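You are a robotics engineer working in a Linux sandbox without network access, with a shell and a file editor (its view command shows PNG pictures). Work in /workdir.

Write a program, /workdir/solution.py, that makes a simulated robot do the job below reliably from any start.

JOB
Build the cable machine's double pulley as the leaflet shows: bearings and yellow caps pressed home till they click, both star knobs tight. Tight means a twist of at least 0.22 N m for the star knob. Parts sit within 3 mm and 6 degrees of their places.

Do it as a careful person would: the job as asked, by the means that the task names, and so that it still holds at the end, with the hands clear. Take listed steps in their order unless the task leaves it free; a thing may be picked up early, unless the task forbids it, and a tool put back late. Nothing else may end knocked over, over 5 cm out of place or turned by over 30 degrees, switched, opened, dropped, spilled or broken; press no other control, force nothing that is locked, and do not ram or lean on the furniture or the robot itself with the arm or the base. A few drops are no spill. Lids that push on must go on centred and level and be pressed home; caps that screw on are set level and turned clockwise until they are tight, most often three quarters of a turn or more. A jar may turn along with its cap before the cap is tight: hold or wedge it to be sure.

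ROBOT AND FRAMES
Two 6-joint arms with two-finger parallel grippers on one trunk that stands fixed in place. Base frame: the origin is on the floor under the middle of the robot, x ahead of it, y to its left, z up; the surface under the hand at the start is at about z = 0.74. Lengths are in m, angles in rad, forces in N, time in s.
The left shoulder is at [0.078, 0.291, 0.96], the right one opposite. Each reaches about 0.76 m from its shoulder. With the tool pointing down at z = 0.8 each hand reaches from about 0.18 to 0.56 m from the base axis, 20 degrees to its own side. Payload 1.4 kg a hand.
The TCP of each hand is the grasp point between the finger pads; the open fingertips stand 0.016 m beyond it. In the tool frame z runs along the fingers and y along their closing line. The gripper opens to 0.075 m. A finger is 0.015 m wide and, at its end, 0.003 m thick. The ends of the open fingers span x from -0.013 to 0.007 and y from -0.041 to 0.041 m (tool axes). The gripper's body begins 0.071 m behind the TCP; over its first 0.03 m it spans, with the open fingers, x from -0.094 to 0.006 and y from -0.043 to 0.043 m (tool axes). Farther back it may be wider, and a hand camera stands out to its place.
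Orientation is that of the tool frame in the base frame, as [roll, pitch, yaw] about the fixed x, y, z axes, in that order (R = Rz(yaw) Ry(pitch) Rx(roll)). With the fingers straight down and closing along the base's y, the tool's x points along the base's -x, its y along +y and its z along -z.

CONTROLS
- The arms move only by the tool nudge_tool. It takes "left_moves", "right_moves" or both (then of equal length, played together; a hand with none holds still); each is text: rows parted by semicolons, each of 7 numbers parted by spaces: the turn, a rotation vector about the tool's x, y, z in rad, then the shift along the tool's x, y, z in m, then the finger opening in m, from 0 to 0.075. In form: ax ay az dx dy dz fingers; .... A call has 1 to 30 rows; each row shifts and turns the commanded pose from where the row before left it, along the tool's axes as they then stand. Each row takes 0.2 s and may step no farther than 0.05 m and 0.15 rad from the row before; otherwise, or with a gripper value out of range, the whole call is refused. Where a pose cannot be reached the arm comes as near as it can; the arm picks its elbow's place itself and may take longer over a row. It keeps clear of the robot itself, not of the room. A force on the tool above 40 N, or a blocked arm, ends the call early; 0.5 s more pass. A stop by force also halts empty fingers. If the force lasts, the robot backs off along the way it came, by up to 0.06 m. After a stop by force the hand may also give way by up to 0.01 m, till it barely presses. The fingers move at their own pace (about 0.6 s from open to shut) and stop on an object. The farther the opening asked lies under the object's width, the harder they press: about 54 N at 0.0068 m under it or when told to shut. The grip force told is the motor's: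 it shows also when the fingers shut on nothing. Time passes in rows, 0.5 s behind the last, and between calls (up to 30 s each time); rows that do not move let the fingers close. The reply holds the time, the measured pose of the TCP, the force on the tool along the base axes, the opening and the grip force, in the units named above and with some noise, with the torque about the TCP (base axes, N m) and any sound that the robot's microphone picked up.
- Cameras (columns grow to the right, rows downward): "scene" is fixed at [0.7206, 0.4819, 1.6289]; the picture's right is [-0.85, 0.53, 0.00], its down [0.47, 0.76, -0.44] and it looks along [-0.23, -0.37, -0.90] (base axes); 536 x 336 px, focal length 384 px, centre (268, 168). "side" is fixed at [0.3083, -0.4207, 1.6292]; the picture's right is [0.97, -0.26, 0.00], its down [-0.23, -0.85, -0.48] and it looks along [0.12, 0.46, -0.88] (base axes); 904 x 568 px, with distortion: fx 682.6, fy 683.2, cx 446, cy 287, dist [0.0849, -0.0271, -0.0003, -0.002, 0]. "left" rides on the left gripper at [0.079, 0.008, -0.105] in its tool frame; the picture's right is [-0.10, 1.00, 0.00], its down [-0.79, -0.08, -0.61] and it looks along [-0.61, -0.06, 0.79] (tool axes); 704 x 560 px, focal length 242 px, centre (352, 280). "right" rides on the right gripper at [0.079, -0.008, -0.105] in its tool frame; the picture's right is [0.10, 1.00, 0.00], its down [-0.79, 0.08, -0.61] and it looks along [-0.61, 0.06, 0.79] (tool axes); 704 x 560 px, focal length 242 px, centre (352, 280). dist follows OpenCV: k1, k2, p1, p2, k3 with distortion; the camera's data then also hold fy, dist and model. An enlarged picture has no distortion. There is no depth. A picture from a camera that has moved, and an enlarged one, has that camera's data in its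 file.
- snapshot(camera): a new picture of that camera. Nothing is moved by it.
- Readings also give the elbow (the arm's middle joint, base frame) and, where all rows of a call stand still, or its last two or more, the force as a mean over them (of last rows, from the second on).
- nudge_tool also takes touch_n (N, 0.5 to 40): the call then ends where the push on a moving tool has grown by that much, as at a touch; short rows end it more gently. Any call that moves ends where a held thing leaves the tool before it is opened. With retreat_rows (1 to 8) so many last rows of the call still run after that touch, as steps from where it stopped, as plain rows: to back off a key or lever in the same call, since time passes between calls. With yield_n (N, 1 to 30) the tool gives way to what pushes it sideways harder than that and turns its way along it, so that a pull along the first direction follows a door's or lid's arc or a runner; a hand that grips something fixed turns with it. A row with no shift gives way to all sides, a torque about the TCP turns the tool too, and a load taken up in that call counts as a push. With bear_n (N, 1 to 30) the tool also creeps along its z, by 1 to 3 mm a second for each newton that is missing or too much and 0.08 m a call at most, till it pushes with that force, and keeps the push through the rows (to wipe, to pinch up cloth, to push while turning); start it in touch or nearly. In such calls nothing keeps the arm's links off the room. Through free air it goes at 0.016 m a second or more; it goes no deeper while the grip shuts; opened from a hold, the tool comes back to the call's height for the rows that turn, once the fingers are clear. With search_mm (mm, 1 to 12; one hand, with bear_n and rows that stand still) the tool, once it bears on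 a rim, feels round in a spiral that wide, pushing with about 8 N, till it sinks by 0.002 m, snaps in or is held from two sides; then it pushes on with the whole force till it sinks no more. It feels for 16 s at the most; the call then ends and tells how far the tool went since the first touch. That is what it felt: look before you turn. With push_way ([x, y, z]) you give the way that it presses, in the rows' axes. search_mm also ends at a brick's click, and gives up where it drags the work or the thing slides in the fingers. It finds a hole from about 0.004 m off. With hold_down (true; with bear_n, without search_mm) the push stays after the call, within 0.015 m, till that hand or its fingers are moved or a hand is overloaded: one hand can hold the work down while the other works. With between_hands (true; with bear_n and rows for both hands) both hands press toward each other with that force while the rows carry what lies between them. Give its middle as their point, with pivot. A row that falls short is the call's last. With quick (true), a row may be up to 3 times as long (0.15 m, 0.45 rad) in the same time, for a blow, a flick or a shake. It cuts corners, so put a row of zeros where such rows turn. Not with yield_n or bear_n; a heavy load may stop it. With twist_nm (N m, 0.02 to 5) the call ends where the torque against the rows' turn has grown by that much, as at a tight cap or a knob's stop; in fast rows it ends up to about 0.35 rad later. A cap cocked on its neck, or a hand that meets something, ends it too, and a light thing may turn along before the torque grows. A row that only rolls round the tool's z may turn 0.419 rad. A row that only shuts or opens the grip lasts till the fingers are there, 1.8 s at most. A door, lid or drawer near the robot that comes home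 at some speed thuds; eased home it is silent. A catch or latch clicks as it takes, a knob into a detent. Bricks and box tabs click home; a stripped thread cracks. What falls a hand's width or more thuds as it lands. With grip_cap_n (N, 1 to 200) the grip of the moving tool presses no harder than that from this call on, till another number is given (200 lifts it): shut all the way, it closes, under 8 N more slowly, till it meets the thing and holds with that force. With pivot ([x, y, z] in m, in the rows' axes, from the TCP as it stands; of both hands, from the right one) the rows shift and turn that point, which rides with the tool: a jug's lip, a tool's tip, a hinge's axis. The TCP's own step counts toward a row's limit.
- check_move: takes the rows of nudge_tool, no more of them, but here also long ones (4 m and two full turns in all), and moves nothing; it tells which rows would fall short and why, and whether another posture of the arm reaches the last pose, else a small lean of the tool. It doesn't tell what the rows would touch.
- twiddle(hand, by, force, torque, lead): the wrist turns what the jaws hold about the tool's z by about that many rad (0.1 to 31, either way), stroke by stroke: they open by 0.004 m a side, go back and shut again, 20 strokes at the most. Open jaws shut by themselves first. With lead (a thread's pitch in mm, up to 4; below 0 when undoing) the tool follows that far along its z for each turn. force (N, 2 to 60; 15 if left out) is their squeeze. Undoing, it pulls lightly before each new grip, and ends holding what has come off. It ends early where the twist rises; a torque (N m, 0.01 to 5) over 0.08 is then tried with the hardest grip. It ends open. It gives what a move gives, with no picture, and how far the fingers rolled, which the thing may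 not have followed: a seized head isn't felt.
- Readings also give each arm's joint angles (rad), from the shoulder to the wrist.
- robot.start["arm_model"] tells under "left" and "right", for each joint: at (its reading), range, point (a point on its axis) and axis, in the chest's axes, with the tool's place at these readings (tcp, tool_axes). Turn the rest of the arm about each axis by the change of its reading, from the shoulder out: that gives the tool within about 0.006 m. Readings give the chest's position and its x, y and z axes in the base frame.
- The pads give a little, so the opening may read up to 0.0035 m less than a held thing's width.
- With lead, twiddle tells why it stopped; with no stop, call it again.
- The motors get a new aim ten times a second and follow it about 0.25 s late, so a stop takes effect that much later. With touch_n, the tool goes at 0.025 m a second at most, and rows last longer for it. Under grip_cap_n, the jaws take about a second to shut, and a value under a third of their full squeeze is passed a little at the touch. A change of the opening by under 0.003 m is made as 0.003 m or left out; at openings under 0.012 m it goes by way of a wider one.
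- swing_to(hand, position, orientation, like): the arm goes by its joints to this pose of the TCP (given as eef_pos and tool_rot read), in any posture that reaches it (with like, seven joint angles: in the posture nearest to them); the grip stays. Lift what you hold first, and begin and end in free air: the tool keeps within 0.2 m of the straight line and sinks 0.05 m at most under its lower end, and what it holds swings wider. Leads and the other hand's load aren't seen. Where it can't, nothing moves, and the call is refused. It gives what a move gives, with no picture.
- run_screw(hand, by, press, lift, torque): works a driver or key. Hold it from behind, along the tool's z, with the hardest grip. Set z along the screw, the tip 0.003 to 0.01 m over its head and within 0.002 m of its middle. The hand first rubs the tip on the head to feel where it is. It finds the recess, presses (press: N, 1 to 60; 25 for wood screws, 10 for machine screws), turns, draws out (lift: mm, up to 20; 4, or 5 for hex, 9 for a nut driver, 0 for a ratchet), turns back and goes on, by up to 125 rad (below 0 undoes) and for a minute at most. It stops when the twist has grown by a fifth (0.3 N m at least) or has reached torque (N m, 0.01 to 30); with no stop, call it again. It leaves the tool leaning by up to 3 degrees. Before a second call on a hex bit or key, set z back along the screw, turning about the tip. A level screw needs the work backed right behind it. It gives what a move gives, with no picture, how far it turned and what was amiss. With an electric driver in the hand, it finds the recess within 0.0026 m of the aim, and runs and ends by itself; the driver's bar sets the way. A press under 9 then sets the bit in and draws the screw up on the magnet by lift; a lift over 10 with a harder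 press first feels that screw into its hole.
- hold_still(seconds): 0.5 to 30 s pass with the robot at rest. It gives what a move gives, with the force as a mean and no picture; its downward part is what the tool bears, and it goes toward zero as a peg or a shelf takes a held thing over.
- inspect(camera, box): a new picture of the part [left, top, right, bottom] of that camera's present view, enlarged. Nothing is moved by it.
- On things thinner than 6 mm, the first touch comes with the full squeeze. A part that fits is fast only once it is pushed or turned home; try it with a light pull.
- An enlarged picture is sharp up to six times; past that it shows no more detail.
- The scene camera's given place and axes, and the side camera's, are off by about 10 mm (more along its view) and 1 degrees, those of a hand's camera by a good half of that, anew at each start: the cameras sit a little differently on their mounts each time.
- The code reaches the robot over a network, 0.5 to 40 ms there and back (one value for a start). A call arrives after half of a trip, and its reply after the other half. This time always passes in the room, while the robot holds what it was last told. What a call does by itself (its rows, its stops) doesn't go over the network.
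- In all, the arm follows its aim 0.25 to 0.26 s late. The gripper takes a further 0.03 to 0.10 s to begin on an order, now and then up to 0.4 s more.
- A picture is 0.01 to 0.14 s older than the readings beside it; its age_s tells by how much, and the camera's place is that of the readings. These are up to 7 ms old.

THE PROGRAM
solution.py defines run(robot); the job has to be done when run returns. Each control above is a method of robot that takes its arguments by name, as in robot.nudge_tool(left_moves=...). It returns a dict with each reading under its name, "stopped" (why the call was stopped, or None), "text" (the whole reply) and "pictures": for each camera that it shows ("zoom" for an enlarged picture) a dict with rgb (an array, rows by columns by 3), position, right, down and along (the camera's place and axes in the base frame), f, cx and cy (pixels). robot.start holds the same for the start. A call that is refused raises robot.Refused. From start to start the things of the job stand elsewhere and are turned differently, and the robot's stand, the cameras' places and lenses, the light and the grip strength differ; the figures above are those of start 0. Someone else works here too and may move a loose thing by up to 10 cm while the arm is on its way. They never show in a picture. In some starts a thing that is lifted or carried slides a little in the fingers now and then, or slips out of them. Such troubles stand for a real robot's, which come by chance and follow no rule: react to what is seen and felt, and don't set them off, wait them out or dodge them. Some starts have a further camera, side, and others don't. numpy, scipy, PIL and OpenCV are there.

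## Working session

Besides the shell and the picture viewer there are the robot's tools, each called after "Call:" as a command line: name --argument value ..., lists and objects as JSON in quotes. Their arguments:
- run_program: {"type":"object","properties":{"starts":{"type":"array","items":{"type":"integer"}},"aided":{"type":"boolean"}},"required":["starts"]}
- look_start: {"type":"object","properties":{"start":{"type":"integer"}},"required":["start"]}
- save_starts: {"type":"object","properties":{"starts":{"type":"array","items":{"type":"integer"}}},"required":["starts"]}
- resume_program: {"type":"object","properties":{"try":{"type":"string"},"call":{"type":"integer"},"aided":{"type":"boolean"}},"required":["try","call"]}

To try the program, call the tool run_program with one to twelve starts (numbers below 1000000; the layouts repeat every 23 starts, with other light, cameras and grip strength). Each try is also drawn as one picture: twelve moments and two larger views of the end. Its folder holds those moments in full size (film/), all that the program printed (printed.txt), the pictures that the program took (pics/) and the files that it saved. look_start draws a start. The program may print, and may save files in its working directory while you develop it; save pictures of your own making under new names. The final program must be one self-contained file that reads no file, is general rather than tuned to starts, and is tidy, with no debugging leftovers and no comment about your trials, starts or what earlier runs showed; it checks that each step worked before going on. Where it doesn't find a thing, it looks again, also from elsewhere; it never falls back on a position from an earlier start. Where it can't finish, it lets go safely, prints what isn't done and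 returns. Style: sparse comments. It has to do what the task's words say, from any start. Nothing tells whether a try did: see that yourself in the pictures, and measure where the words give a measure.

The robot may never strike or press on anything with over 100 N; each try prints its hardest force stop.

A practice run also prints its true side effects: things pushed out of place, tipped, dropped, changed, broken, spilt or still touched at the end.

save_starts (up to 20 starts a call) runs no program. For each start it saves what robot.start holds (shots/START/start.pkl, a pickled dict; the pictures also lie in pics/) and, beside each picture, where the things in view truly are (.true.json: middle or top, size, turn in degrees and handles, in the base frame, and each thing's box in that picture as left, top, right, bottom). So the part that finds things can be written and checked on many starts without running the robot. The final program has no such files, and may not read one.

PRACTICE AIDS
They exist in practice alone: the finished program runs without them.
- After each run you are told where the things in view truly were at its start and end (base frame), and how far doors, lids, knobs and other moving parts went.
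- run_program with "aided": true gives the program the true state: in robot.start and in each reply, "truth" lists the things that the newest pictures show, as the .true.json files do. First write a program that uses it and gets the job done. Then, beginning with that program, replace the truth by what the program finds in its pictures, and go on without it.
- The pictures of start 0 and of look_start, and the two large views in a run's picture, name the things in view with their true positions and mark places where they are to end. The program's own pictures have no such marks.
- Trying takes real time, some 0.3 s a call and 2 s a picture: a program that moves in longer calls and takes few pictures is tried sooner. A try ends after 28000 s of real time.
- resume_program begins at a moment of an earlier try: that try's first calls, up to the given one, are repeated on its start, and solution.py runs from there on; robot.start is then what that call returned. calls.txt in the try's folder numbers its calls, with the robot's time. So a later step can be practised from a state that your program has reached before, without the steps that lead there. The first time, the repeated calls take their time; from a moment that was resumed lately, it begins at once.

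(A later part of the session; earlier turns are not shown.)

```bash
cd /workdir; ls; ls dev; wc -l dev/*.py; cat dev/mk.sh; cat dev/p1_core.py
```

```text
__pycache__
dev
dev_old1
ov.py
pics
runs
shots
solution.py
start0
an1.py
an2.py
an3.py
an4.py
an5.py
an6.py
an7.py
base0.py
cal1.pkl
cal1.py
cal2.py
cal3.py
cal4.pkl
cal4.py
cal5.py
calf.py
e1.py
e2.py
e3.py
e4.py
hooks.py
kin0.py
lay.py
lib.py
mk.sh
mont.py
p1_core.py
p2_vision.py
p3_arm.py
p4_table.py
p5_job.py
plot.py
sh.py
t1.py
t2.py
t3.py
vis0.py
    13 dev/an1.py
     7 dev/an2.py
    19 dev/an3.py
     9 dev/an4.py
     4 dev/an5.py
    14 dev/an6.py
    18 dev/an7.py
    97 dev/base0.py
    54 dev/cal1.py
    14 dev/cal2.py
    30 dev/cal3.py
    29 dev/cal4.py
    39 dev/cal5.py
    77 dev/calf.py
    18 dev/e1.py
    51 dev/e2.py
    35 dev/e3.py
    32 dev/e4.py
    67 dev/hooks.py
    18 dev/kin0.py
    24 dev/lay.py
    23 dev/lib.py
    11 dev/mont.py
   177 dev/p1_core.py
   325 dev/p2_vision.py
   247 dev/p3_arm.py
   200 dev/p4_table.py
   479 dev/p5_job.py
    21 dev/plot.py
    19 dev/sh.py
    16 dev/t1.py
    18 dev/t2.py
    14 dev/t3.py
    90 dev/vis0.py
  2309 total
#!/bin/bash
# mk.sh [experiment files]: builds solution.py
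cd /workdir/dev; cat $(ls p[1-9]_*.py) "$@" > ../solution.py; python3 -m py_compile ../solution.py && wc -l ../solution.py
"""Builds the cable machine's double pulley with two soft arms and their hand cameras."""
import cv2
import numpy as np
from scipy.spatial import cKDTree
from scipy.spatial.transform import Rotation

MM = 0.001
TABLE = 0.74
UP = np.array([0.0, 0.0, 1.0])


class Failed(Exception):
    """A step did not work."""


# ---------------------------------------------------------------- geometry

def rx(a):
    c, s = np.cos(a), np.sin(a)
    return np.array([[1, 0, 0], [0, c, -s], [0, s, c]])


def ry(a):
    c, s = np.cos(a), np.sin(a)
    return np.array([[c, 0, s], [0, 1, 0], [-s, 0, c]])


def rz(a):
    c, s = np.cos(a), np.sin(a)
    return np.array([[c, -s, 0], [s, c, 0], [0, 0, 1]])


def turn(w):
    return Rotation.from_rotvec(w).as_matrix()


def rotvec(R):
    return Rotation.from_matrix(R).as_rotvec()


def pose(R=np.eye(3), p=(0, 0, 0)):
    T = np.eye(4)
    T[:3, :3], T[:3, 3] = R, p
    return T


def inv(T):
    return pose(T[:3, :3].T, -T[:3, :3].T @ T[:3, 3])


def apply(T, points):
    return np.asarray(points) @ T[:3, :3].T + T[:3, 3]


def shifted(T, by):
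    return pose(T[:3, :3], T[:3, 3] + by)


def changed(T, d):
    """T turned about its own origin by d[:3] and shifted by d[3:]."""
    return pose(turn(d[:3]) @ T[:3, :3], T[:3, 3] + d[3:])


def change(T, since):
    return np.r_[rotvec(T[:3, :3] @ since[:3, :3].T), T[:3, 3] - since[:3, 3]]


def on_table(x, y, yaw=0.0, height=0.0):
    return pose(rz(yaw), (x, y, TABLE + height))


def heading(T):
    return np.arctan2(T[1, 0], T[0, 0])


def wrap(a, period=2 * np.pi):
    return (a + period / 2) % period - period / 2


def norm(v):
    return np.linalg.norm(v, axis=-1)


# ---------------------------------------------------------------- kinematics

SIGN = {'left': 1, 'right': -1}
SHOULDER = {side: np.array([0.06, 0.3 * s, 0.96]) for side, s in SIGN.items()}
DOWN = np.diag([-1.0, 1.0, -1.0])
Q_LOW = np.array([-2.2, -1.2, 0.42, -1.47, 0.2, -1.99])
Q_HIGH = np.array([2.2, 1.95, 2.9, 1.47, 2.94, 1.99])


def chain(side, q):
    """The tool's pose, and a point and the direction of each joint axis."""
    s = SIGN[side]
    A = rz(-s * q[0])
    upper = SHOULDER[side] + A @ [0.02, 0, 0]
    elbow = upper + A @ ry(q[1]) @ [0, 0, 0.264]
    fore = elbow + A @ ry(q[1] + q[2] - np.pi / 2) @ [0.245, 0, 0.06]
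    B = A @ ry(q[1] + q[2] + q[3] - np.pi)
    wrist = fore + B @ [0, 0, -0.074]
    C = B @ rx(s * (q[4] - np.pi / 2))
    R = C @ rz(s * q[5]) @ DOWN
    points = np.array([SHOULDER[side], upper, elbow, fore, wrist, wrist])
    axes = np.array([-s * UP, A[:, 1], A[:, 1], A[:, 1], s * B[:, 0], s * C[:, 2]])
    return pose(R, wrist + R @ [0.044, 0, 0.1663]), points, axes


def fk(side, q):
    return chain(side, q)[0]


def jacobian(side, q, point=(0, 0, 0)):
    """Turn and shift of a point of the tool for each joint."""
    T, points, axes = chain(side, q)
    return np.c_[axes, np.cross(axes, apply(T, point) - points)].T


def ik(side, T):
    s = SIGN[side]
    W = apply(T, [-0.044, 0, -0.1663]) - SHOULDER[side]
    azimuth = np.arctan2(W[1], W[0])
    M = rz(-azimuth) @ T[:3, :3] @ DOWN
    pitch = np.arctan2(M[0, 2], M[2, 2])
    r = np.hypot(W[0], W[1]) - 0.02 + 0.074 * np.sin(pitch)
    z = W[2] + 0.074 * np.cos(pitch)
    a, b = 0.264, np.hypot(0.245, 0.06)
    cosine = (r * r + z * z - a * a - b * b) / (2 * a * b)
    if abs(cosine) > 1:
        return None
    bend = np.arccos(cosine)
    upper = np.arctan2(r, z) - np.arctan2(b * np.sin(bend), a + b * cosine)
    elbow = bend + np.arctan2(0.06, 0.245)
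    return np.array([-s * azimuth, upper, elbow, pitch - upper - elbow + np.pi,
                     np.pi / 2 - s * np.arcsin(np.clip(M[1, 2], -1, 1)), s * np.arctan2(M[1, 0], M[1, 1])])


def gravity_load(side, q):
    """Rough torque of the arm's own weight on each joint."""
    T, points, axes = chain(side, q)
    masses = ((1.2, (points[1] + points[2]) / 2, 2), (0.9, (points[2] + points[3]) / 2, 3),
              (0.45, points[3], 3), (0.8, apply(T, [-0.04, 0, -0.12]), 6))
    load = np.zeros(6)
    for mass, at, n in masses:
        lever = at - points[:n]
        load[:n] += 9.81 * mass * (axes[:n, 1] * lever[:, 0] - axes[:n, 0] * lever[:, 1])
    return load


def facing(yaw, tilt, roll=0.0):
    """Tool axes: fingers down, their tips swung toward yaw by tilt, closing across it."""
    return rz(yaw) @ rx(roll) @ ry(-tilt) @ DOWN


def bearing_from(side, p):
    return np.arctan2(p[1] - SHOULDER[side][1], p[0] - SHOULDER[side][0])


def nominal_mount(side):
    s = SIGN[side]
    return pose(rz(0.098 * s) @ ry(-0.6587) @ rz(np.pi / 2), (0.0792, 0.0077 * s, -0.105))


# ---------------------------------------------------------------- the hand's shape

TIP = np.array([0.006, 0.0, 0.016])


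def hand_distance(P, opening):
    """Lower bound of the distance from points (tool axes) to fingers and gripper body."""
    x, y, back = P[..., 0], np.abs(P[..., 1]), TIP[2] - P[..., 2]
    out = y - opening / 2
    thick = np.minimum(0.003 + np.maximum(0.16 * back, 0.42 * (back - 0.0135)), 0.024)
    finger = np.maximum.reduce([-back, back - 0.09, x - 0.0065, (-0.0045 - 0.86 * back - x) * 0.76,
                                -out, (out - thick) * 0.92])
    body = np.maximum.reduce([0.087 - back, back - 0.26, x - 0.0065, -0.094 - x, y - 0.046])
    return np.minimum(finger, body)
```

```bash
cd /workdir; cat dev/p2_vision.py
```

```text
# ---------------------------------------------------------------- edge models
# An edge sample is a row: point, tangent, outward normal, and how the colour differs inside from outside.
# A shape gives its edge samples as seen from an eye, and the solids that hide what lies behind them.

ANY, LIGHT, DARK = (0, 0, 0), (1, 0, 0), (-1, 0, 0)
RED, LIT_RED, ORANGE = (0, 1, 0), (0.7, 0.7, 0), (0, 0.7, 0.7)
YELLOW, BLUE = (0, 0, 1), (0, -0.7, -0.7)


def line(a, b, normal, colour, n):
    a, b = np.array(a, float), np.array(b, float)
    points = a + (b - a) * (np.arange(n)[:, None] + 0.5) / n
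    return np.c_[points, np.tile(np.r_[(b - a) / norm(b - a), normal, colour], (n, 1))]


def rim(eye, r, z, colour, n=32, chamfer=0.0, sense=1, x=0.0, lobe=0.0):
    """A circular edge; of a chamfer, the outermost edge that the eye sees."""
    a = (np.arange(n) + 0.5) * 2 * np.pi / n
    radial, along = np.c_[np.cos(a), np.sin(a), 0 * a], np.c_[-np.sin(a), np.cos(a), 0 * a]
    radius = (r + lobe * np.cos(6 * a))[:, None]
    points = [x, 0, z] + radius * radial
    tangent = radius * along - 6 * lobe * np.sin(6 * a)[:, None] * radial
    seen = np.sum((sense * radial + UP) * (eye - points), axis=1) > 0
    points -= chamfer * np.where(seen[:, None], UP, sense * radial)
    return np.c_[points, tangent / norm(tangent)[:, None], sense * radial, np.tile(colour, (n, 1))]


def flanks(eye, r, z0, z1, colour, n, x=0.0):
    toward = np.arctan2(eye[1], eye[0] - x)
    spread = np.arccos(min(1.0, r / (np.hypot(eye[0] - x, eye[1]) + 1e-9)))
    normals = [np.array([np.cos(a), np.sin(a), 0]) for a in (toward - spread, toward + spread)]
    return np.vstack([line([x, 0, z0] + r * out, [x, 0, z1] + r * out, out, colour, n) for out in normals])


def tube(bore, r, z0, z1, chamfer=0.0, x=0.0, lobe=0.0):
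    def contains(P, margin):
        hit = (P[..., 2] > z0 - margin) & (P[..., 2] < z1 + margin) & (np.abs(P[..., 1]) < r + lobe + margin)
        dx, dy, z = (P[hit] - [x, 0, 0]).T
        cut = np.maximum(0, z - z1 + chamfer) - margin
        radius = np.hypot(dx, dy)
        hit[hit] = (radius < r - cut + (lobe and lobe * np.cos(6 * np.arctan2(dy, dx)))) & ((radius > bore + cut) | (bore == 0))
        return hit
    return [contains]


def board(thick, holes):
    def contains(P, margin):
        hit = (np.abs(P - [0, 0, thick / 2]) < np.array([HALF_LENGTH, HALF_WIDTH, thick / 2]) + margin).all(-1)
        for x, r in holes:
            hit[hit] = np.hypot(P[hit][:, 0] - x, P[hit][:, 1]) > r - margin
        return hit
    return [contains]


def slab(eye, thick, n):
    corners = np.array([[1, 1], [-1, 1], [-1, -1], [1, -1]]) * [HALF_LENGTH, HALF_WIDTH]
    edges = []
    for i, count in enumerate((n, n // 2, n, n // 2)):
        a, b = corners[i], corners[(i + 1) % 4]
        normal = np.r_[(a + b) / norm(a + b), 0]
        near = (eye[:2] - a) @ normal[:2] > 0
        edges.append(line([*a, thick], [*b, thick], normal, LIT_RED if near else RED, count))
        if near:
            edges.append(line([*a, 0], [*b, 0], normal, RED, count // 2))
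    return edges


HALF_LENGTH, HALF_WIDTH = 92 * MM, 27.85 * MM
AXLES, POSTS = (-41 * MM, 41 * MM), (-81 * MM, 0.0, 81 * MM)
AXLE_TOP, POST_TOP, PLATE_TOP, COVER_SEAT = 59.4 * MM, 54.4 * MM, 3.95 * MM, 39 * MM
D = dict(sp_r=9.5, sp_h=8., sp_c=.72, sp_b=5.34, sp_bc=1.,
         be_r=15., be_h=9., be_c=.9, be_o=12.5, be_i=8.16, be_z=8.96, be_b=5.42, be_bc=1.,
         sh_r=29., sh_h=18., sh_c=1.1, sh_p=15.39, sh_pc=.87, sh_f=8.87, sh_b=5.38, sh_z=.86,
         sl_r=8., sl_h=35., sl_c=.89, sl_b=4.36, sl_bc=1.06,
         ca_r=7.1, ca_h=13.5, ca_c=.18, ca_r0=7.45,
         kn_t=16.8, kn_tl=1.61, kn_h=24., kn_b=18.06, kn_bl=1.78, kn_z=12.64, kn_u=11.42,
         co_h=5., co_a=5.5, co_p=4.5, co_c=.3)
class _D:
    def __getattr__(s, k): return D[k] * MM
d = _D()


def post_shape(x):
    r, top, chamfer = (4.87 * MM, AXLE_TOP, 0.94 * MM) if x in AXLES else (3.87 * MM, POST_TOP, 1.25 * MM)
    return lambda eye: ([flanks(eye, r, 0.01, top - 0.003, ANY, 12, x), rim(eye, r - chamfer, top, ANY, 20, x=x),
                         rim(eye, r, top - chamfer, ANY, 16, x=x)], tube(0, r, 0, top, chamfer, x))


def plate_shape(eye):
    posts = [post_shape(x)(eye) for x in POSTS + AXLES]
    return slab(eye, PLATE_TOP, 44) + sum((edges for edges, _ in posts), []), sum((solids for _, solids in posts), [])


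def cover_shape(eye):
    holes = [(x, d.co_a) for x in AXLES] + [(x, d.co_p) for x in POSTS]
    return slab(eye, d.co_h, 44) + [rim(eye, r, d.co_h, RED, 20, d.co_c, -1, x) for x, r in holes], board(d.co_h, holes)


def covered_plate_shape(eye):
    edges, solids = plate_shape(eye)
    return edges + [edge + np.eye(12)[2] * COVER_SEAT for edge in slab(eye - UP * COVER_SEAT, d.co_h, 44)], solids


def spacer_shape(eye):
    return ([rim(eye, d.sp_r, d.sp_h, ANY, 48, d.sp_c), rim(eye, d.sp_b, d.sp_h, LIGHT, 32, d.sp_bc, -1),
             rim(eye, d.sp_r, 0.4 * MM, ANY, 32)], tube(d.sp_b, d.sp_r, 0, d.sp_h, d.sp_bc))


def bearing_shape(eye):
    return ([rim(eye, d.be_o, d.be_z, ORANGE, 56), rim(eye, d.be_i, d.be_z, ORANGE, 36, sense=-1),
             rim(eye, d.be_r, d.be_h, ANY, 24, d.be_c), rim(eye, d.be_b, d.be_h, ANY, 16, d.be_bc, -1)],
            tube(d.be_b, d.be_r, 0, d.be_h, d.be_c))


def sheave_shape(eye):
    return ([rim(eye, d.sh_r, d.sh_h, DARK, 56, d.sh_c), rim(eye, d.sh_r, d.sh_z, DARK, 48),
             rim(eye, d.sh_p, d.sh_h, ANY, 36, d.sh_pc, -1), rim(eye, d.sh_p - .0004, d.sh_f, LIGHT, 36),
             rim(eye, d.sh_b, d.sh_f, ANY, 20, sense=-1)],
            tube(d.sh_p, d.sh_r, 0, d.sh_h, d.sh_c) + tube(d.sh_b, d.sh_r, 0, d.sh_f))


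def sleeve_shape(eye):
    return ([rim(eye, d.sl_r, d.sl_h, BLUE, 36, d.sl_c), rim(eye, d.sl_b, d.sl_h, BLUE, 24, d.sl_bc, -1),
             rim(eye, d.sl_r, 0.3 * MM, BLUE, 36), flanks(eye, d.sl_r, 1 * MM, 33 * MM, BLUE, 16)],
            tube(d.sl_b, d.sl_r, 0, d.sl_h, d.sl_c))


def cap_shape(eye):
    return ([rim(eye, d.ca_r, d.ca_h, YELLOW, 40, d.ca_c), rim(eye, d.ca_r0, 0.1 * MM, YELLOW, 40),
             flanks(eye, d.ca_r0, 1 * MM, 12 * MM, YELLOW, 10)], tube(0, d.ca_r0, 0, d.ca_h, d.ca_c))


def knob_shape(eye):
    return ([rim(eye, d.kn_t, d.kn_h, ANY, 72, lobe=d.kn_tl), rim(eye, d.kn_b, d.kn_z, DARK, 72, lobe=d.kn_bl),
             rim(eye, d.kn_u, 0, DARK, 24)],
            tube(0, d.kn_b, d.kn_z, d.kn_h, d.kn_b - d.kn_t + .0003, lobe=d.kn_bl) + tube(0, d.kn_u, 0, d.kn_z))


def finger_shape(opening):
    def shape(_eye):
        edges = []
        for s in (-1, 1):
            for a, b, normal, n in (((6.23, 2.99, 14), (6.12, 6.32, -4), (0, s, 0), 14),
                                    ((6.2, 7.03, -10), (6.23, 14.54, -28), (0, s, 0), 14),
                                    ((5.92, 1.2, 16), (5.92, 2.2, 16), (0, 0, 1), 5),
                                    ((4, 0, 15.54), (-4, 0, 15.5), (0, -s, 0), 10),
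                                    ((-6.78, 0, 13.5), (-23.48, 0.1, -6), (0, -s, 0), 14)):
                a, b = ((np.array(p) * MM + [0, opening / 2, 0]) * [1, s, 1] for p in (a, b))
                edges.append(line(a, b, normal, DARK, n))
        return edges, []
    return shape


def inside(P, solids, margin):
    hit = np.zeros(P.shape[:-1], bool)
    for contains in solids:
        hit |= contains(P, margin)
    return hit


# ---------------------------------------------------------------- pictures

RAY = np.r_[np.arange(0.6, 4, 0.7), np.arange(4, 30, 1.5), np.arange(30, 120, 3)] * MM


def sample(image, u):
    u = u.astype(np.float32)
    return cv2.remap(image, u[..., 0], u[..., 1], cv2.INTER_LINEAR, borderMode=cv2.BORDER_REPLICATE)


class Match:
    """A fitted pose with its information matrix and the share of edges found."""

    def __init__(self, T, information=np.zeros((6, 6)), quality=0.0, count=0):
        self.T, self.information, self.quality, self.count = T, information, quality, count


class View:
    """One picture with its camera's pose, and what is known to stand in the way."""

    def __init__(self, picture, T):
        self.rgb, self.f, self.T = picture['rgb'], picture['f'], T
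        self.centre = np.array([picture['cx'], picture['cy']]) - 0.5
        self.size = np.array(self.rgb.shape[1::-1])
        self.hand, self.screens = None, []
        r, g, b = cv2.split(cv2.GaussianBlur(self.rgb.astype(np.float32), (0, 0), 0.7))
        self.features = cv2.merge([(r + g + b) / 3, 1.2 * (r - g), 1.2 * (g - b)])

    def project(self, P):
        X = apply(inv(self.T), P)
        return self.centre + self.f * X[..., :2] / np.maximum(X[..., 2:], 1e-3)

    def along_ray(self, p, height):
        """The point at a height above the table that this camera sees at the same pixel as p."""
        eye = self.T[:3, 3]
        return eye + (p - eye) * (TABLE + height - eye[2]) / (p[2] - eye[2])

    def scale(self, p):
        """Pixels to a metre at p."""
        return self.f / max(apply(inv(self.T), p)[2], 0.03)

    def shows(self, P, border=3):
        u = self.project(P)
        return (apply(inv(self.T), P)[..., 2] > 0.02) & ((u > border) & (u < self.size - 1 - border)).all(-1)

    def rays(self, P):
        way = self.T[:3, 3] - P
        return P[:, None] + RAY[:, None] * (way / norm(way)[:, None])[:, None]

    def screened(self, rays):
        hit = np.zeros(len(rays), bool)
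        if self.hand is not None:
            tool, opening = self.hand
            way = rays[:, 0] - self.T[:3, 3]
            steps = np.arange(0.05, 0.16, 0.003)
            near_eye = self.T[:3, 3] + steps[:, None] * (way / norm(way)[:, None])[:, None]
            hit |= (hand_distance(apply(inv(tool), rays), opening) < np.minimum(0.03 * RAY, MM)).any(1)
            hit |= ((hand_distance(apply(inv(tool), near_eye), opening) < MM) & (steps < norm(way)[:, None] - 0.1)).any(1)
        for T, solids in self.screens:
            hit |= inside(apply(inv(T), rays), solids, 0.3 * MM).any(1)
        return hit

    def edges(self, shape, T):
        """The visible edge samples: points, their pixels, their normals in the picture, their colours."""
        edges, solids = shape(inv(T)[:3] @ self.T[:, 3])
        E = np.vstack(edges)
        E = E[self.shows(apply(T, E[:, :3]))]
        rays = self.rays(apply(T, E[:, :3]))
        E = E[~(inside(apply(inv(T), rays), solids, -0.25 * MM).any(1) | self.screened(rays))]
        u, ahead, out = (self.project(apply(T, E[:, :3] + 1e-4 * w)) for w in (0, E[:, 3:6], E[:, 6:9]))
        n = (ahead - u)[:, ::-1] * [1, -1]
        n *= (np.where(np.sum(n * (out - u), axis=1) < 0, -1, 1) / (norm(n) + 1e-12))[:, None]
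        return E[:, :3], u, n, E[:, 9:]

    def blurred(self, sigma):
        return self.features if sigma < 0.9 else cv2.GaussianBlur(self.features, (0, 0), sigma)

    @staticmethod
    def strength(step, brightness, colours):
        """How much a colour step looks like the expected edge."""
        signed = np.maximum(np.einsum('ijk,ik->ij', step, colours), 0)
        contrast = np.where(colours.any(1)[:, None], signed, norm(step)) / (brightness + 20)
        return np.sqrt(np.clip((contrast - 0.025) / 0.1, 0, None))

    def search(self, shape, T, shifts, step):
        """Scores the shape at T moved by each of the shifts, which lie a step apart."""
        P, _, n, colours = self.edges(shape, T)
        if len(P) < 10:
            return np.zeros(len(shifts))
        gap = max(1.0, 0.6 * step * self.scale(T[:3, 3]))
        image = self.blurred(gap * 0.8)
        u = self.project(apply(T, P)[:, None] + shifts)
        a, b = sample(image, u - gap * n[:, None]), sample(image, u + gap * n[:, None])
        found = self.strength(a - b, (a[..., 0] + b[..., 0]) / 2, colours)
        return np.mean(np.minimum(found, 1.5) * ((u > 0) & (u < self.size - 1)).all(-1), axis=0)

    def peaks(self, u, n, colours, reach):
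        """Candidate edges along each normal: their offsets in pixels and their strengths."""
        step = max(1.0, reach / 14)
        along = np.arange(-reach - 2 * step, reach + 2.5 * step, step)
        image, across = self.blurred(0.6 * step), n[:, ::-1] * [-1, 1]
        profile = sum(sample(image, (u + k * across)[:, None] + along[:, None] * n[:, None]) for k in (-1.5, 0, 1.5)) / 3
        s = self.strength(profile[:, :-2] - profile[:, 2:], profile[:, 1:-1, 0], colours) ** 2
        a, b, c = s[:, :-2], s[:, 1:-1], s[:, 2:]
        at = along[2:-2] + step * np.clip(0.5 * (a - c) / np.minimum(a - 2 * b + c, -1e-9), -0.5, 0.5)
        return at, np.where((b >= a) & (b > c), np.sqrt(b), 0)

    def fit(self, shape, T, sigma, reaches, prior=None):
        """Pulls the shape onto the picture's edges; sigma tells how far its pose may stray from the prior."""
        prior = T if prior is None else prior
        stiffness = np.diag(np.array(sigma, float) ** -2)
        for reach in reaches:
            P, u, n, colours = self.edges(shape, T)
            if len(P) < 12:
                return Match(T)
            reach = max(3.0, reach * self.scale(apply(T, P).mean(0)))
            at, strength = self.peaks(u, n, colours, reach)
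            rows = np.arange(len(P))
            for spread in np.geomspace(0.6 * reach, max(0.8, 0.2 * reach), 5):
                X = apply(T, P)
                moved = np.sum((self.project(X) - u) * n, axis=1)
                best = np.argmax(np.minimum(strength, 1.6) * np.exp(-0.5 * ((at - moved[:, None]) / spread) ** 2), axis=1)
                error, found = at[rows, best] - moved, strength[rows, best]
                weight = np.minimum(found, 1) / (1 + (error / (0.6 * spread)) ** 2) ** 2 / (2 * spread) ** 2
                C = apply(inv(self.T), X)
                G = self.f / C[:, 2:] * np.c_[n, -np.sum(n * C[:, :2], axis=1) / C[:, 2]] @ self.T[:3, :3].T
                J = np.c_[np.cross(X - T[:3, 3], G), G]
                information = J.T @ (J * weight[:, None])
                T = changed(T, np.linalg.solve(information + stiffness, J.T @ (weight * error) - stiffness @ change(T, prior)))
        good = (np.abs(error) < max(1.0, 0.2 * MM * self.scale(T[:3, 3]))) & (found > 0.3)
        return Match(T, information, good.mean(), good.sum())


def told_pose(picture):
    U, _, V = np.linalg.svd(np.array([picture['right'], picture['down'], picture['along']]).T)
    return pose(U @ V, picture['position'])


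def photograph(robot, camera, T, at=None, zoom=1.0):
    """A view from the camera that stands at T, enlarged round a point."""
    if zoom <= 1:
        return View(robot.snapshot(camera=camera)['pictures'][camera], T)
    lens = robot.start['pictures'][camera]
    size, X = np.array(lens['rgb'].shape[1::-1]), apply(inv(T), at)
    half = np.round(size / 2 / zoom)
    middle = np.round(np.clip([lens['cx'], lens['cy']] + lens['f'] * X[:2] / max(X[2], 0.01), half, size - half))
    box = [int(v) for v in (*(middle - half), *(middle + half))]
    return View(robot.inspect(camera=camera, box=box)['pictures']['zoom'], T)


def panorama(robot, camera, T, n):
    """The camera's whole view, put together from n by n enlarged pictures."""
    lens = robot.start['pictures'][camera]
    size = np.array(lens['rgb'].shape[1::-1])
    rgb, centre = np.zeros((*size[::-1] * n, 3), np.uint8), n * np.array([lens['cx'], lens['cy']])
    tile = size // n + 4
    for i, j in np.ndindex(n, n):
        corner = (size - tile) * [i, j] // (n - 1)
        picture = robot.inspect(camera=camera, box=[int(v) for v in (*corner, *(corner + tile))])['pictures']['zoom']
        scale = n * lens['f'] / picture['f']
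        M = np.c_[scale * np.eye(2), centre - 0.5 - scale * (np.array([picture['cx'], picture['cy']]) - 0.5)]
        cv2.warpAffine(picture['rgb'], M, rgb.shape[1::-1], rgb, borderMode=cv2.BORDER_TRANSPARENT)
    return View({'rgb': rgb, 'f': n * lens['f'], 'cx': centre[0], 'cy': centre[1]}, T)
```

```bash
cd /workdir; cat dev/p3_arm.py
```

```text
# ---------------------------------------------------------------- calibration

class Calibration:
    """Kalman filter over each arm's joint offsets, sag and camera mount, and the axle plate's place."""
    PRIOR = np.r_[0.012, 0.035, 0.03, 0.04, 0.035, 0.05, 0.0015, 0.002, 0.003, 0.003, [0.008] * 3, [0.004] * 3]
    PLAY = np.array([2.5, 1.5, 1.5, 2.0, 3.0, 3.5]) * 1e-3

    def __init__(self):
        mean = np.zeros(16)
        mean[6:10] = 0.001, 0.002, 0.002, 0.003
        self.x = np.r_[mean, mean, 0, 0, 0]
        self.P = np.diag(np.r_[self.PRIOR, self.PRIOR, 1, 1, 1] ** 2)
        self.block = {'left': np.arange(16), 'right': np.arange(16, 32)}

    def link_error(self, side, q, x=None):
        x = (self.x if x is None else x)[self.block[side]]
        load = gravity_load(side, q)
        return x[:6] + np.r_[0, x[6:10] * [load[1], load[2], np.tanh(load[3] / 0.2), np.tanh(load[4] / 0.1)], 0]

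    def tool(self, side, q, x=None):
        return fk(side, q + self.link_error(side, q, x))

    def mount(self, side, x=None):
        return changed(nominal_mount(side), (self.x if x is None else x)[self.block[side]][10:])

    def camera(self, side, q, x=None):
        return self.tool(side, q, x) @ self.mount(side, x)

    def plate(self):
        return on_table(*self.x[32:])

    def plate_moved(self, T, shift, angle):
        self.x[32:] = T[0, 3], T[1, 3], heading(T)
        self.P[32:], self.P[:, 32:] = 0, 0
        self.P[32:, 32:] = np.diag([shift, shift, angle]) ** 2

    def update(self, residual, noise):
        x = self.x.copy()
        for _ in range(3):
            r = residual(x)
            H = np.array([residual(x + 1e-5 * e) - r for e in np.eye(len(x))]).T / 1e-5
            gain = self.P @ H.T @ np.linalg.inv(H @ self.P @ H.T + noise)
            x = self.x - gain @ (r + H @ (self.x - x))
        keep = np.eye(len(x)) - gain @ H
        self.x, self.P = x, keep @ self.P @ keep.T + gain @ noise @ gain.T

    def see_fingers(self, side, view, match):
        seen = inv(view.T) @ match.T
        self.update(lambda x: change(view.T @ inv(self.mount(side, x)), view.T @ seen),
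                    np.linalg.inv(match.information + np.eye(6)) + np.diag([4e-3] * 3 + [1e-4] * 3) ** 2)

    def see_plate(self, side, q, view, match):
        seen = inv(view.T) @ match.T
        J = jacobian(side, q, apply(inv(self.tool(side, q)), match.T[:3, 3])) * self.PLAY
        self.update(lambda x: change(self.camera(side, q, x) @ seen, on_table(*x[32:])),
                    np.linalg.inv(match.information + np.eye(6)) + J @ J.T + np.diag([1e-3] * 3 + [3e-4] * 3) ** 2)


# ---------------------------------------------------------------- arms

STIFFNESS = np.array([80.0, 80.0, 80.0, 10.0, 10.0, 10.0])
FRICTION_BAND = np.array([8, 24, 16, 21, 19, 14]) * 1e-3
BREAKAWAY = np.array([12, 30, 23, 25, 19, 15]) * 1e-3
SHOULDER_ONLY = np.eye(6)[1]
OPEN = 0.075


class Stopped(Failed):
    """A move ended early."""


class Arm:
    """One arm, driven by its joints so that their friction can be allowed for."""

    def __init__(self, robot, side, calibration):
        self.robot, self.side, self.calibration = robot, side, calibration
        self.band = {1: FRICTION_BAND.copy(), -1: FRICTION_BAND.copy()}
        self.breakaway = {1: BREAKAWAY.copy(), -1: BREAKAWAY.copy()}
        self.clicks = 0
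        self.read(robot.start)
        self.aim, self.opening = self.q.copy(), OPEN
        self.load, self.in_hand, self.held_width, self.weight = None, None, None, 0.0

    def read(self, reply):
        q = np.delete(np.array(reply[self.side + '_joint angles'], float), 2)
        told = pose(Rotation.from_euler('xyz', reply[self.side + '_tool_rot']).as_matrix(), reply[self.side + '_eef_pos'])
        weight = 1 / np.array([7e-4] * 3 + [1e-4] * 3)
        J = jacobian(self.side, q) * weight[:, None]
        self.q = q + np.linalg.solve(J.T @ J + np.eye(6) / 6e-4 ** 2, J.T @ (weight * change(told, fk(self.side, q))))
        self.width = reply[self.side + '_gripper_width']
        self.grip = reply[self.side + '_grasp_force']
        self.wrench = np.r_[reply[self.side + '_ft_torque'], reply[self.side + '_wrist_force']]
        self.text = reply['text']
        self.clicks += 'click' in reply['text']

    def tool(self, q=None):
        return self.calibration.tool(self.side, self.q if q is None else q)

    def solve(self, T, margin=0.0):
        """Joint readings that truly put the tool at T, or None."""
        true = ik(self.side, T)
        if true is None:
            return None
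        q = true - self.calibration.link_error(self.side, true)
        return q if (q > Q_LOW + margin).all() and (q < Q_HIGH - margin).all() else None

    def need(self, T):
        q = self.solve(T)
        if q is None:
            raise Failed(f'the {self.side} arm does not reach')
        return q

    def effort(self, q, force):
        """How far the aim must lie beyond q for the fingertips to exert a force."""
        return jacobian(self.side, q, TIP)[3:].T @ force / STIFFNESS

    def rest(self, q, way=0):
        """The aim in the middle of the friction band round q, or at its edge for joints that move."""
        return (q + (self.band[1] - self.band[-1]) / 2 + way * (self.band[1] + self.band[-1]) / 2
                + self.effort(q, self.weight * UP))

    def swing(self, q):
        """Moves by an absolute command, after which the aim is known for sure."""
        T = fk(self.side, q)
        self.read(self.robot.swing_to(hand=self.side, position=T[:3, 3].tolist(), like=np.insert(q, 2, 0).tolist(),
                                      orientation=Rotation.from_matrix(T[:3, :3]).as_euler('xyz').tolist()))
        self.aim = q.copy()

    def play(self, aims, openings=None, **options):
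        """Sends joint aims, one a row."""
        rows, before = [], fk(self.side, self.aim)
        for i, aim in enumerate(aims):
            aim = np.clip(aim, Q_LOW - 0.055, Q_HIGH + 0.055)
            T = fk(self.side, aim)
            d = change(T, before)
            parts = int(max(1, np.ceil(norm(d[:3]) / 0.145), np.ceil(norm(d[3:]) / 0.048)))
            opening = self.opening if openings is None else openings[i]
            for _ in range(parts):
                R = before[:3, :3].T
                rows.append((np.r_[R @ d[:3] / parts, R @ d[3:] / parts, np.clip(opening, 0, OPEN)], aim))
                before = changed(before, d / parts)
        for i in range(0, len(rows), 30):
            batch = rows[i:i + 30]
            moves = '; '.join(' '.join(f'{v:.7f}' for v in row) for row, _ in batch)
            reply = self.robot.nudge_tool(**{self.side + '_moves': moves}, **options)
            self.read(reply)
            self.aim, self.opening = batch[-1][1], batch[-1][0][6]
            if reply['stopped']:
                self.aim = self.q.copy()
                raise Stopped(reply['stopped'])

    def leading(self, path):
        """Aims for a list of joint readings that lead each joint by its friction, and each joint's last way."""
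        way, turning_point, aims = np.zeros(6), self.q, []
        for q in path:
            moving = np.abs(q - turning_point) > 0.002
            way = np.where(moving, np.sign(q - turning_point), way)
            turning_point = np.where(moving, q, turning_point)
            aims.append(self.rest(q, way))
        return aims, way

    def follow(self, path, opening=None, free=True):
        """Runs along a list of joint readings; in free air, learns the friction from where it ends."""
        aims, way = self.leading(path)
        last_stretch = path[-1] - np.vstack([self.q, path])[-min(4, len(path) + 1)]
        aims += [aims[-1]] * 2 + [self.rest(path[-1])]
        self.play(aims, None if opening is None else [opening] * len(aims))
        if free and self.weight < 2:
            for j in np.flatnonzero(last_stretch * way > 0.012):
                band = self.band[int(way[j])]
                short = np.clip(way[j] * (path[-1][j] - self.q[j]), -0.01, 0.01)
                band[j] = np.clip(band[j] + 0.4 * short, 0.3 * FRICTION_BAND[j], 2 * FRICTION_BAND[j])

    def straight(self, T, step=0.012, since=None):
        """Joint readings along the straight line to T."""
        since = self.tool() if since is None else since
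        d = change(T, since)
        n = int(max(1, np.ceil(norm(d[3:]) / step), np.ceil(norm(d[:3]) / (8 * step))))
        return [self.need(changed(since, d * k / n)) for k in range(1, n + 1)]

    def pulse(self, dq):
        """Shifts joints by less than they slip: a short kick past the friction, then back to its middle."""
        before, way = self.q, np.sign(dq)
        push = np.where(way > 0, self.breakaway[1], self.breakaway[-1]) + 1.3 * np.abs(dq)
        kick = np.where(way == 0, self.rest(before), before + way * push + self.effort(before, self.weight * UP))
        self.play([kick, kick, self.rest(before + dq)])
        moved = (self.q - before) * way
        for j in np.flatnonzero(way):
            breakaway = self.breakaway[int(way[j])]
            short = max(0.004, abs(dq[j])) if moved[j] < 0.0007 else 0.7 * (abs(dq[j]) - moved[j])
            breakaway[j] = np.clip(breakaway[j] + np.clip(short, -0.005, 0.005), 0.4 * BREAKAWAY[j], 1.8 * BREAKAWAY[j])

    def poised(self, T, gap):
        """The joint readings from which the shoulder alone lowers the tool by gap to T."""
        q = self.need(T)
        return q + SHOULDER_ONLY * gap / jacobian(self.side, q, TIP)[5, 1]

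    def miss(self, T, point, gap):
        """How far a point of the tool is from being poised over T (sideways, in height, in heading), and its Jacobian."""
        J = jacobian(self.side, self.q, point)
        skew = np.eye(6)[[3, 4, 5, 2]]
        skew[:2, 5] = -J[3:5, 1] / J[5, 1]
        return skew @ change(T @ pose(p=point), self.tool() @ pose(p=point)) + [0, 0, gap, 0], skew @ J

    def trim(self, T, point, gap, tolerance):
        """Poises a point of the tool over its place at T; tells whether it had to be moved."""
        for attempt in range(14):
            miss, J = self.miss(T, point, gap)
            wrong = np.array([norm(miss[:2]), norm(miss[:2]), abs(miss[2]), abs(miss[3])]) > np.array(tolerance)[[0, 0, 1, 2]]
            dq = self.poised(T, gap) - self.q
            if attempt < 3 and (np.abs(dq) > np.array([6, 14, 8, 18, 18, 14]) * 1e-3).any():
                dq[np.abs(dq) < 0.003] = 0
            elif not wrong.any():
                break
            else:
                wrong[:2] |= wrong[3]
                joints, dq = np.array([3, 4, 1, 5])[wrong], np.zeros(6)
                dq[joints] = np.linalg.solve(J[wrong][:, joints], miss[wrong])
                dq[:5] *= np.abs(dq[:5]) * norm(J[:3, :5].T) > 0.5 * tolerance[0]
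            self.pulse(dq)
        return attempt > 0

    def dip(self, height):
        """Lowers the fingertips by the shoulder alone, which keeps them on a known arc."""
        dq = SHOULDER_ONLY * -height / jacobian(self.side, self.q, TIP)[5, 1]
        self.follow([self.q + dq * k for k in (0.35, 0.7, 1.0)], free=False)

    def bear(self, force):
        """Presses the fingertips, already in touch, straight down."""
        effort = self.effort(self.q, -force * UP)
        goal = self.rest(self.q, np.clip(effort / 0.015, -1, 1)) + effort
        self.play(list(np.linspace(self.aim, goal, 7)[1:]) + [goal] * 2)

    def relax(self):
        self.play(list(np.linspace(self.aim, self.rest(self.q), 2 + int(np.abs(self.aim - self.q).max() / 0.04))[1:]))

    def set_opening(self, opening):
        steps = list(np.linspace(self.opening, opening, 2 + int(abs(opening - self.opening) / 0.005))[1:]) + [opening] * 2
        self.play([self.aim] * len(steps), steps)

    def look(self, at=None, zoom=1.0):
        """A picture from the hand camera, enlarged round a point."""
        view = photograph(self.robot, self.side, self.calibration.camera(self.side, self.q), at, zoom)
        view.hand = self.tool(), self.width
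        return view
```

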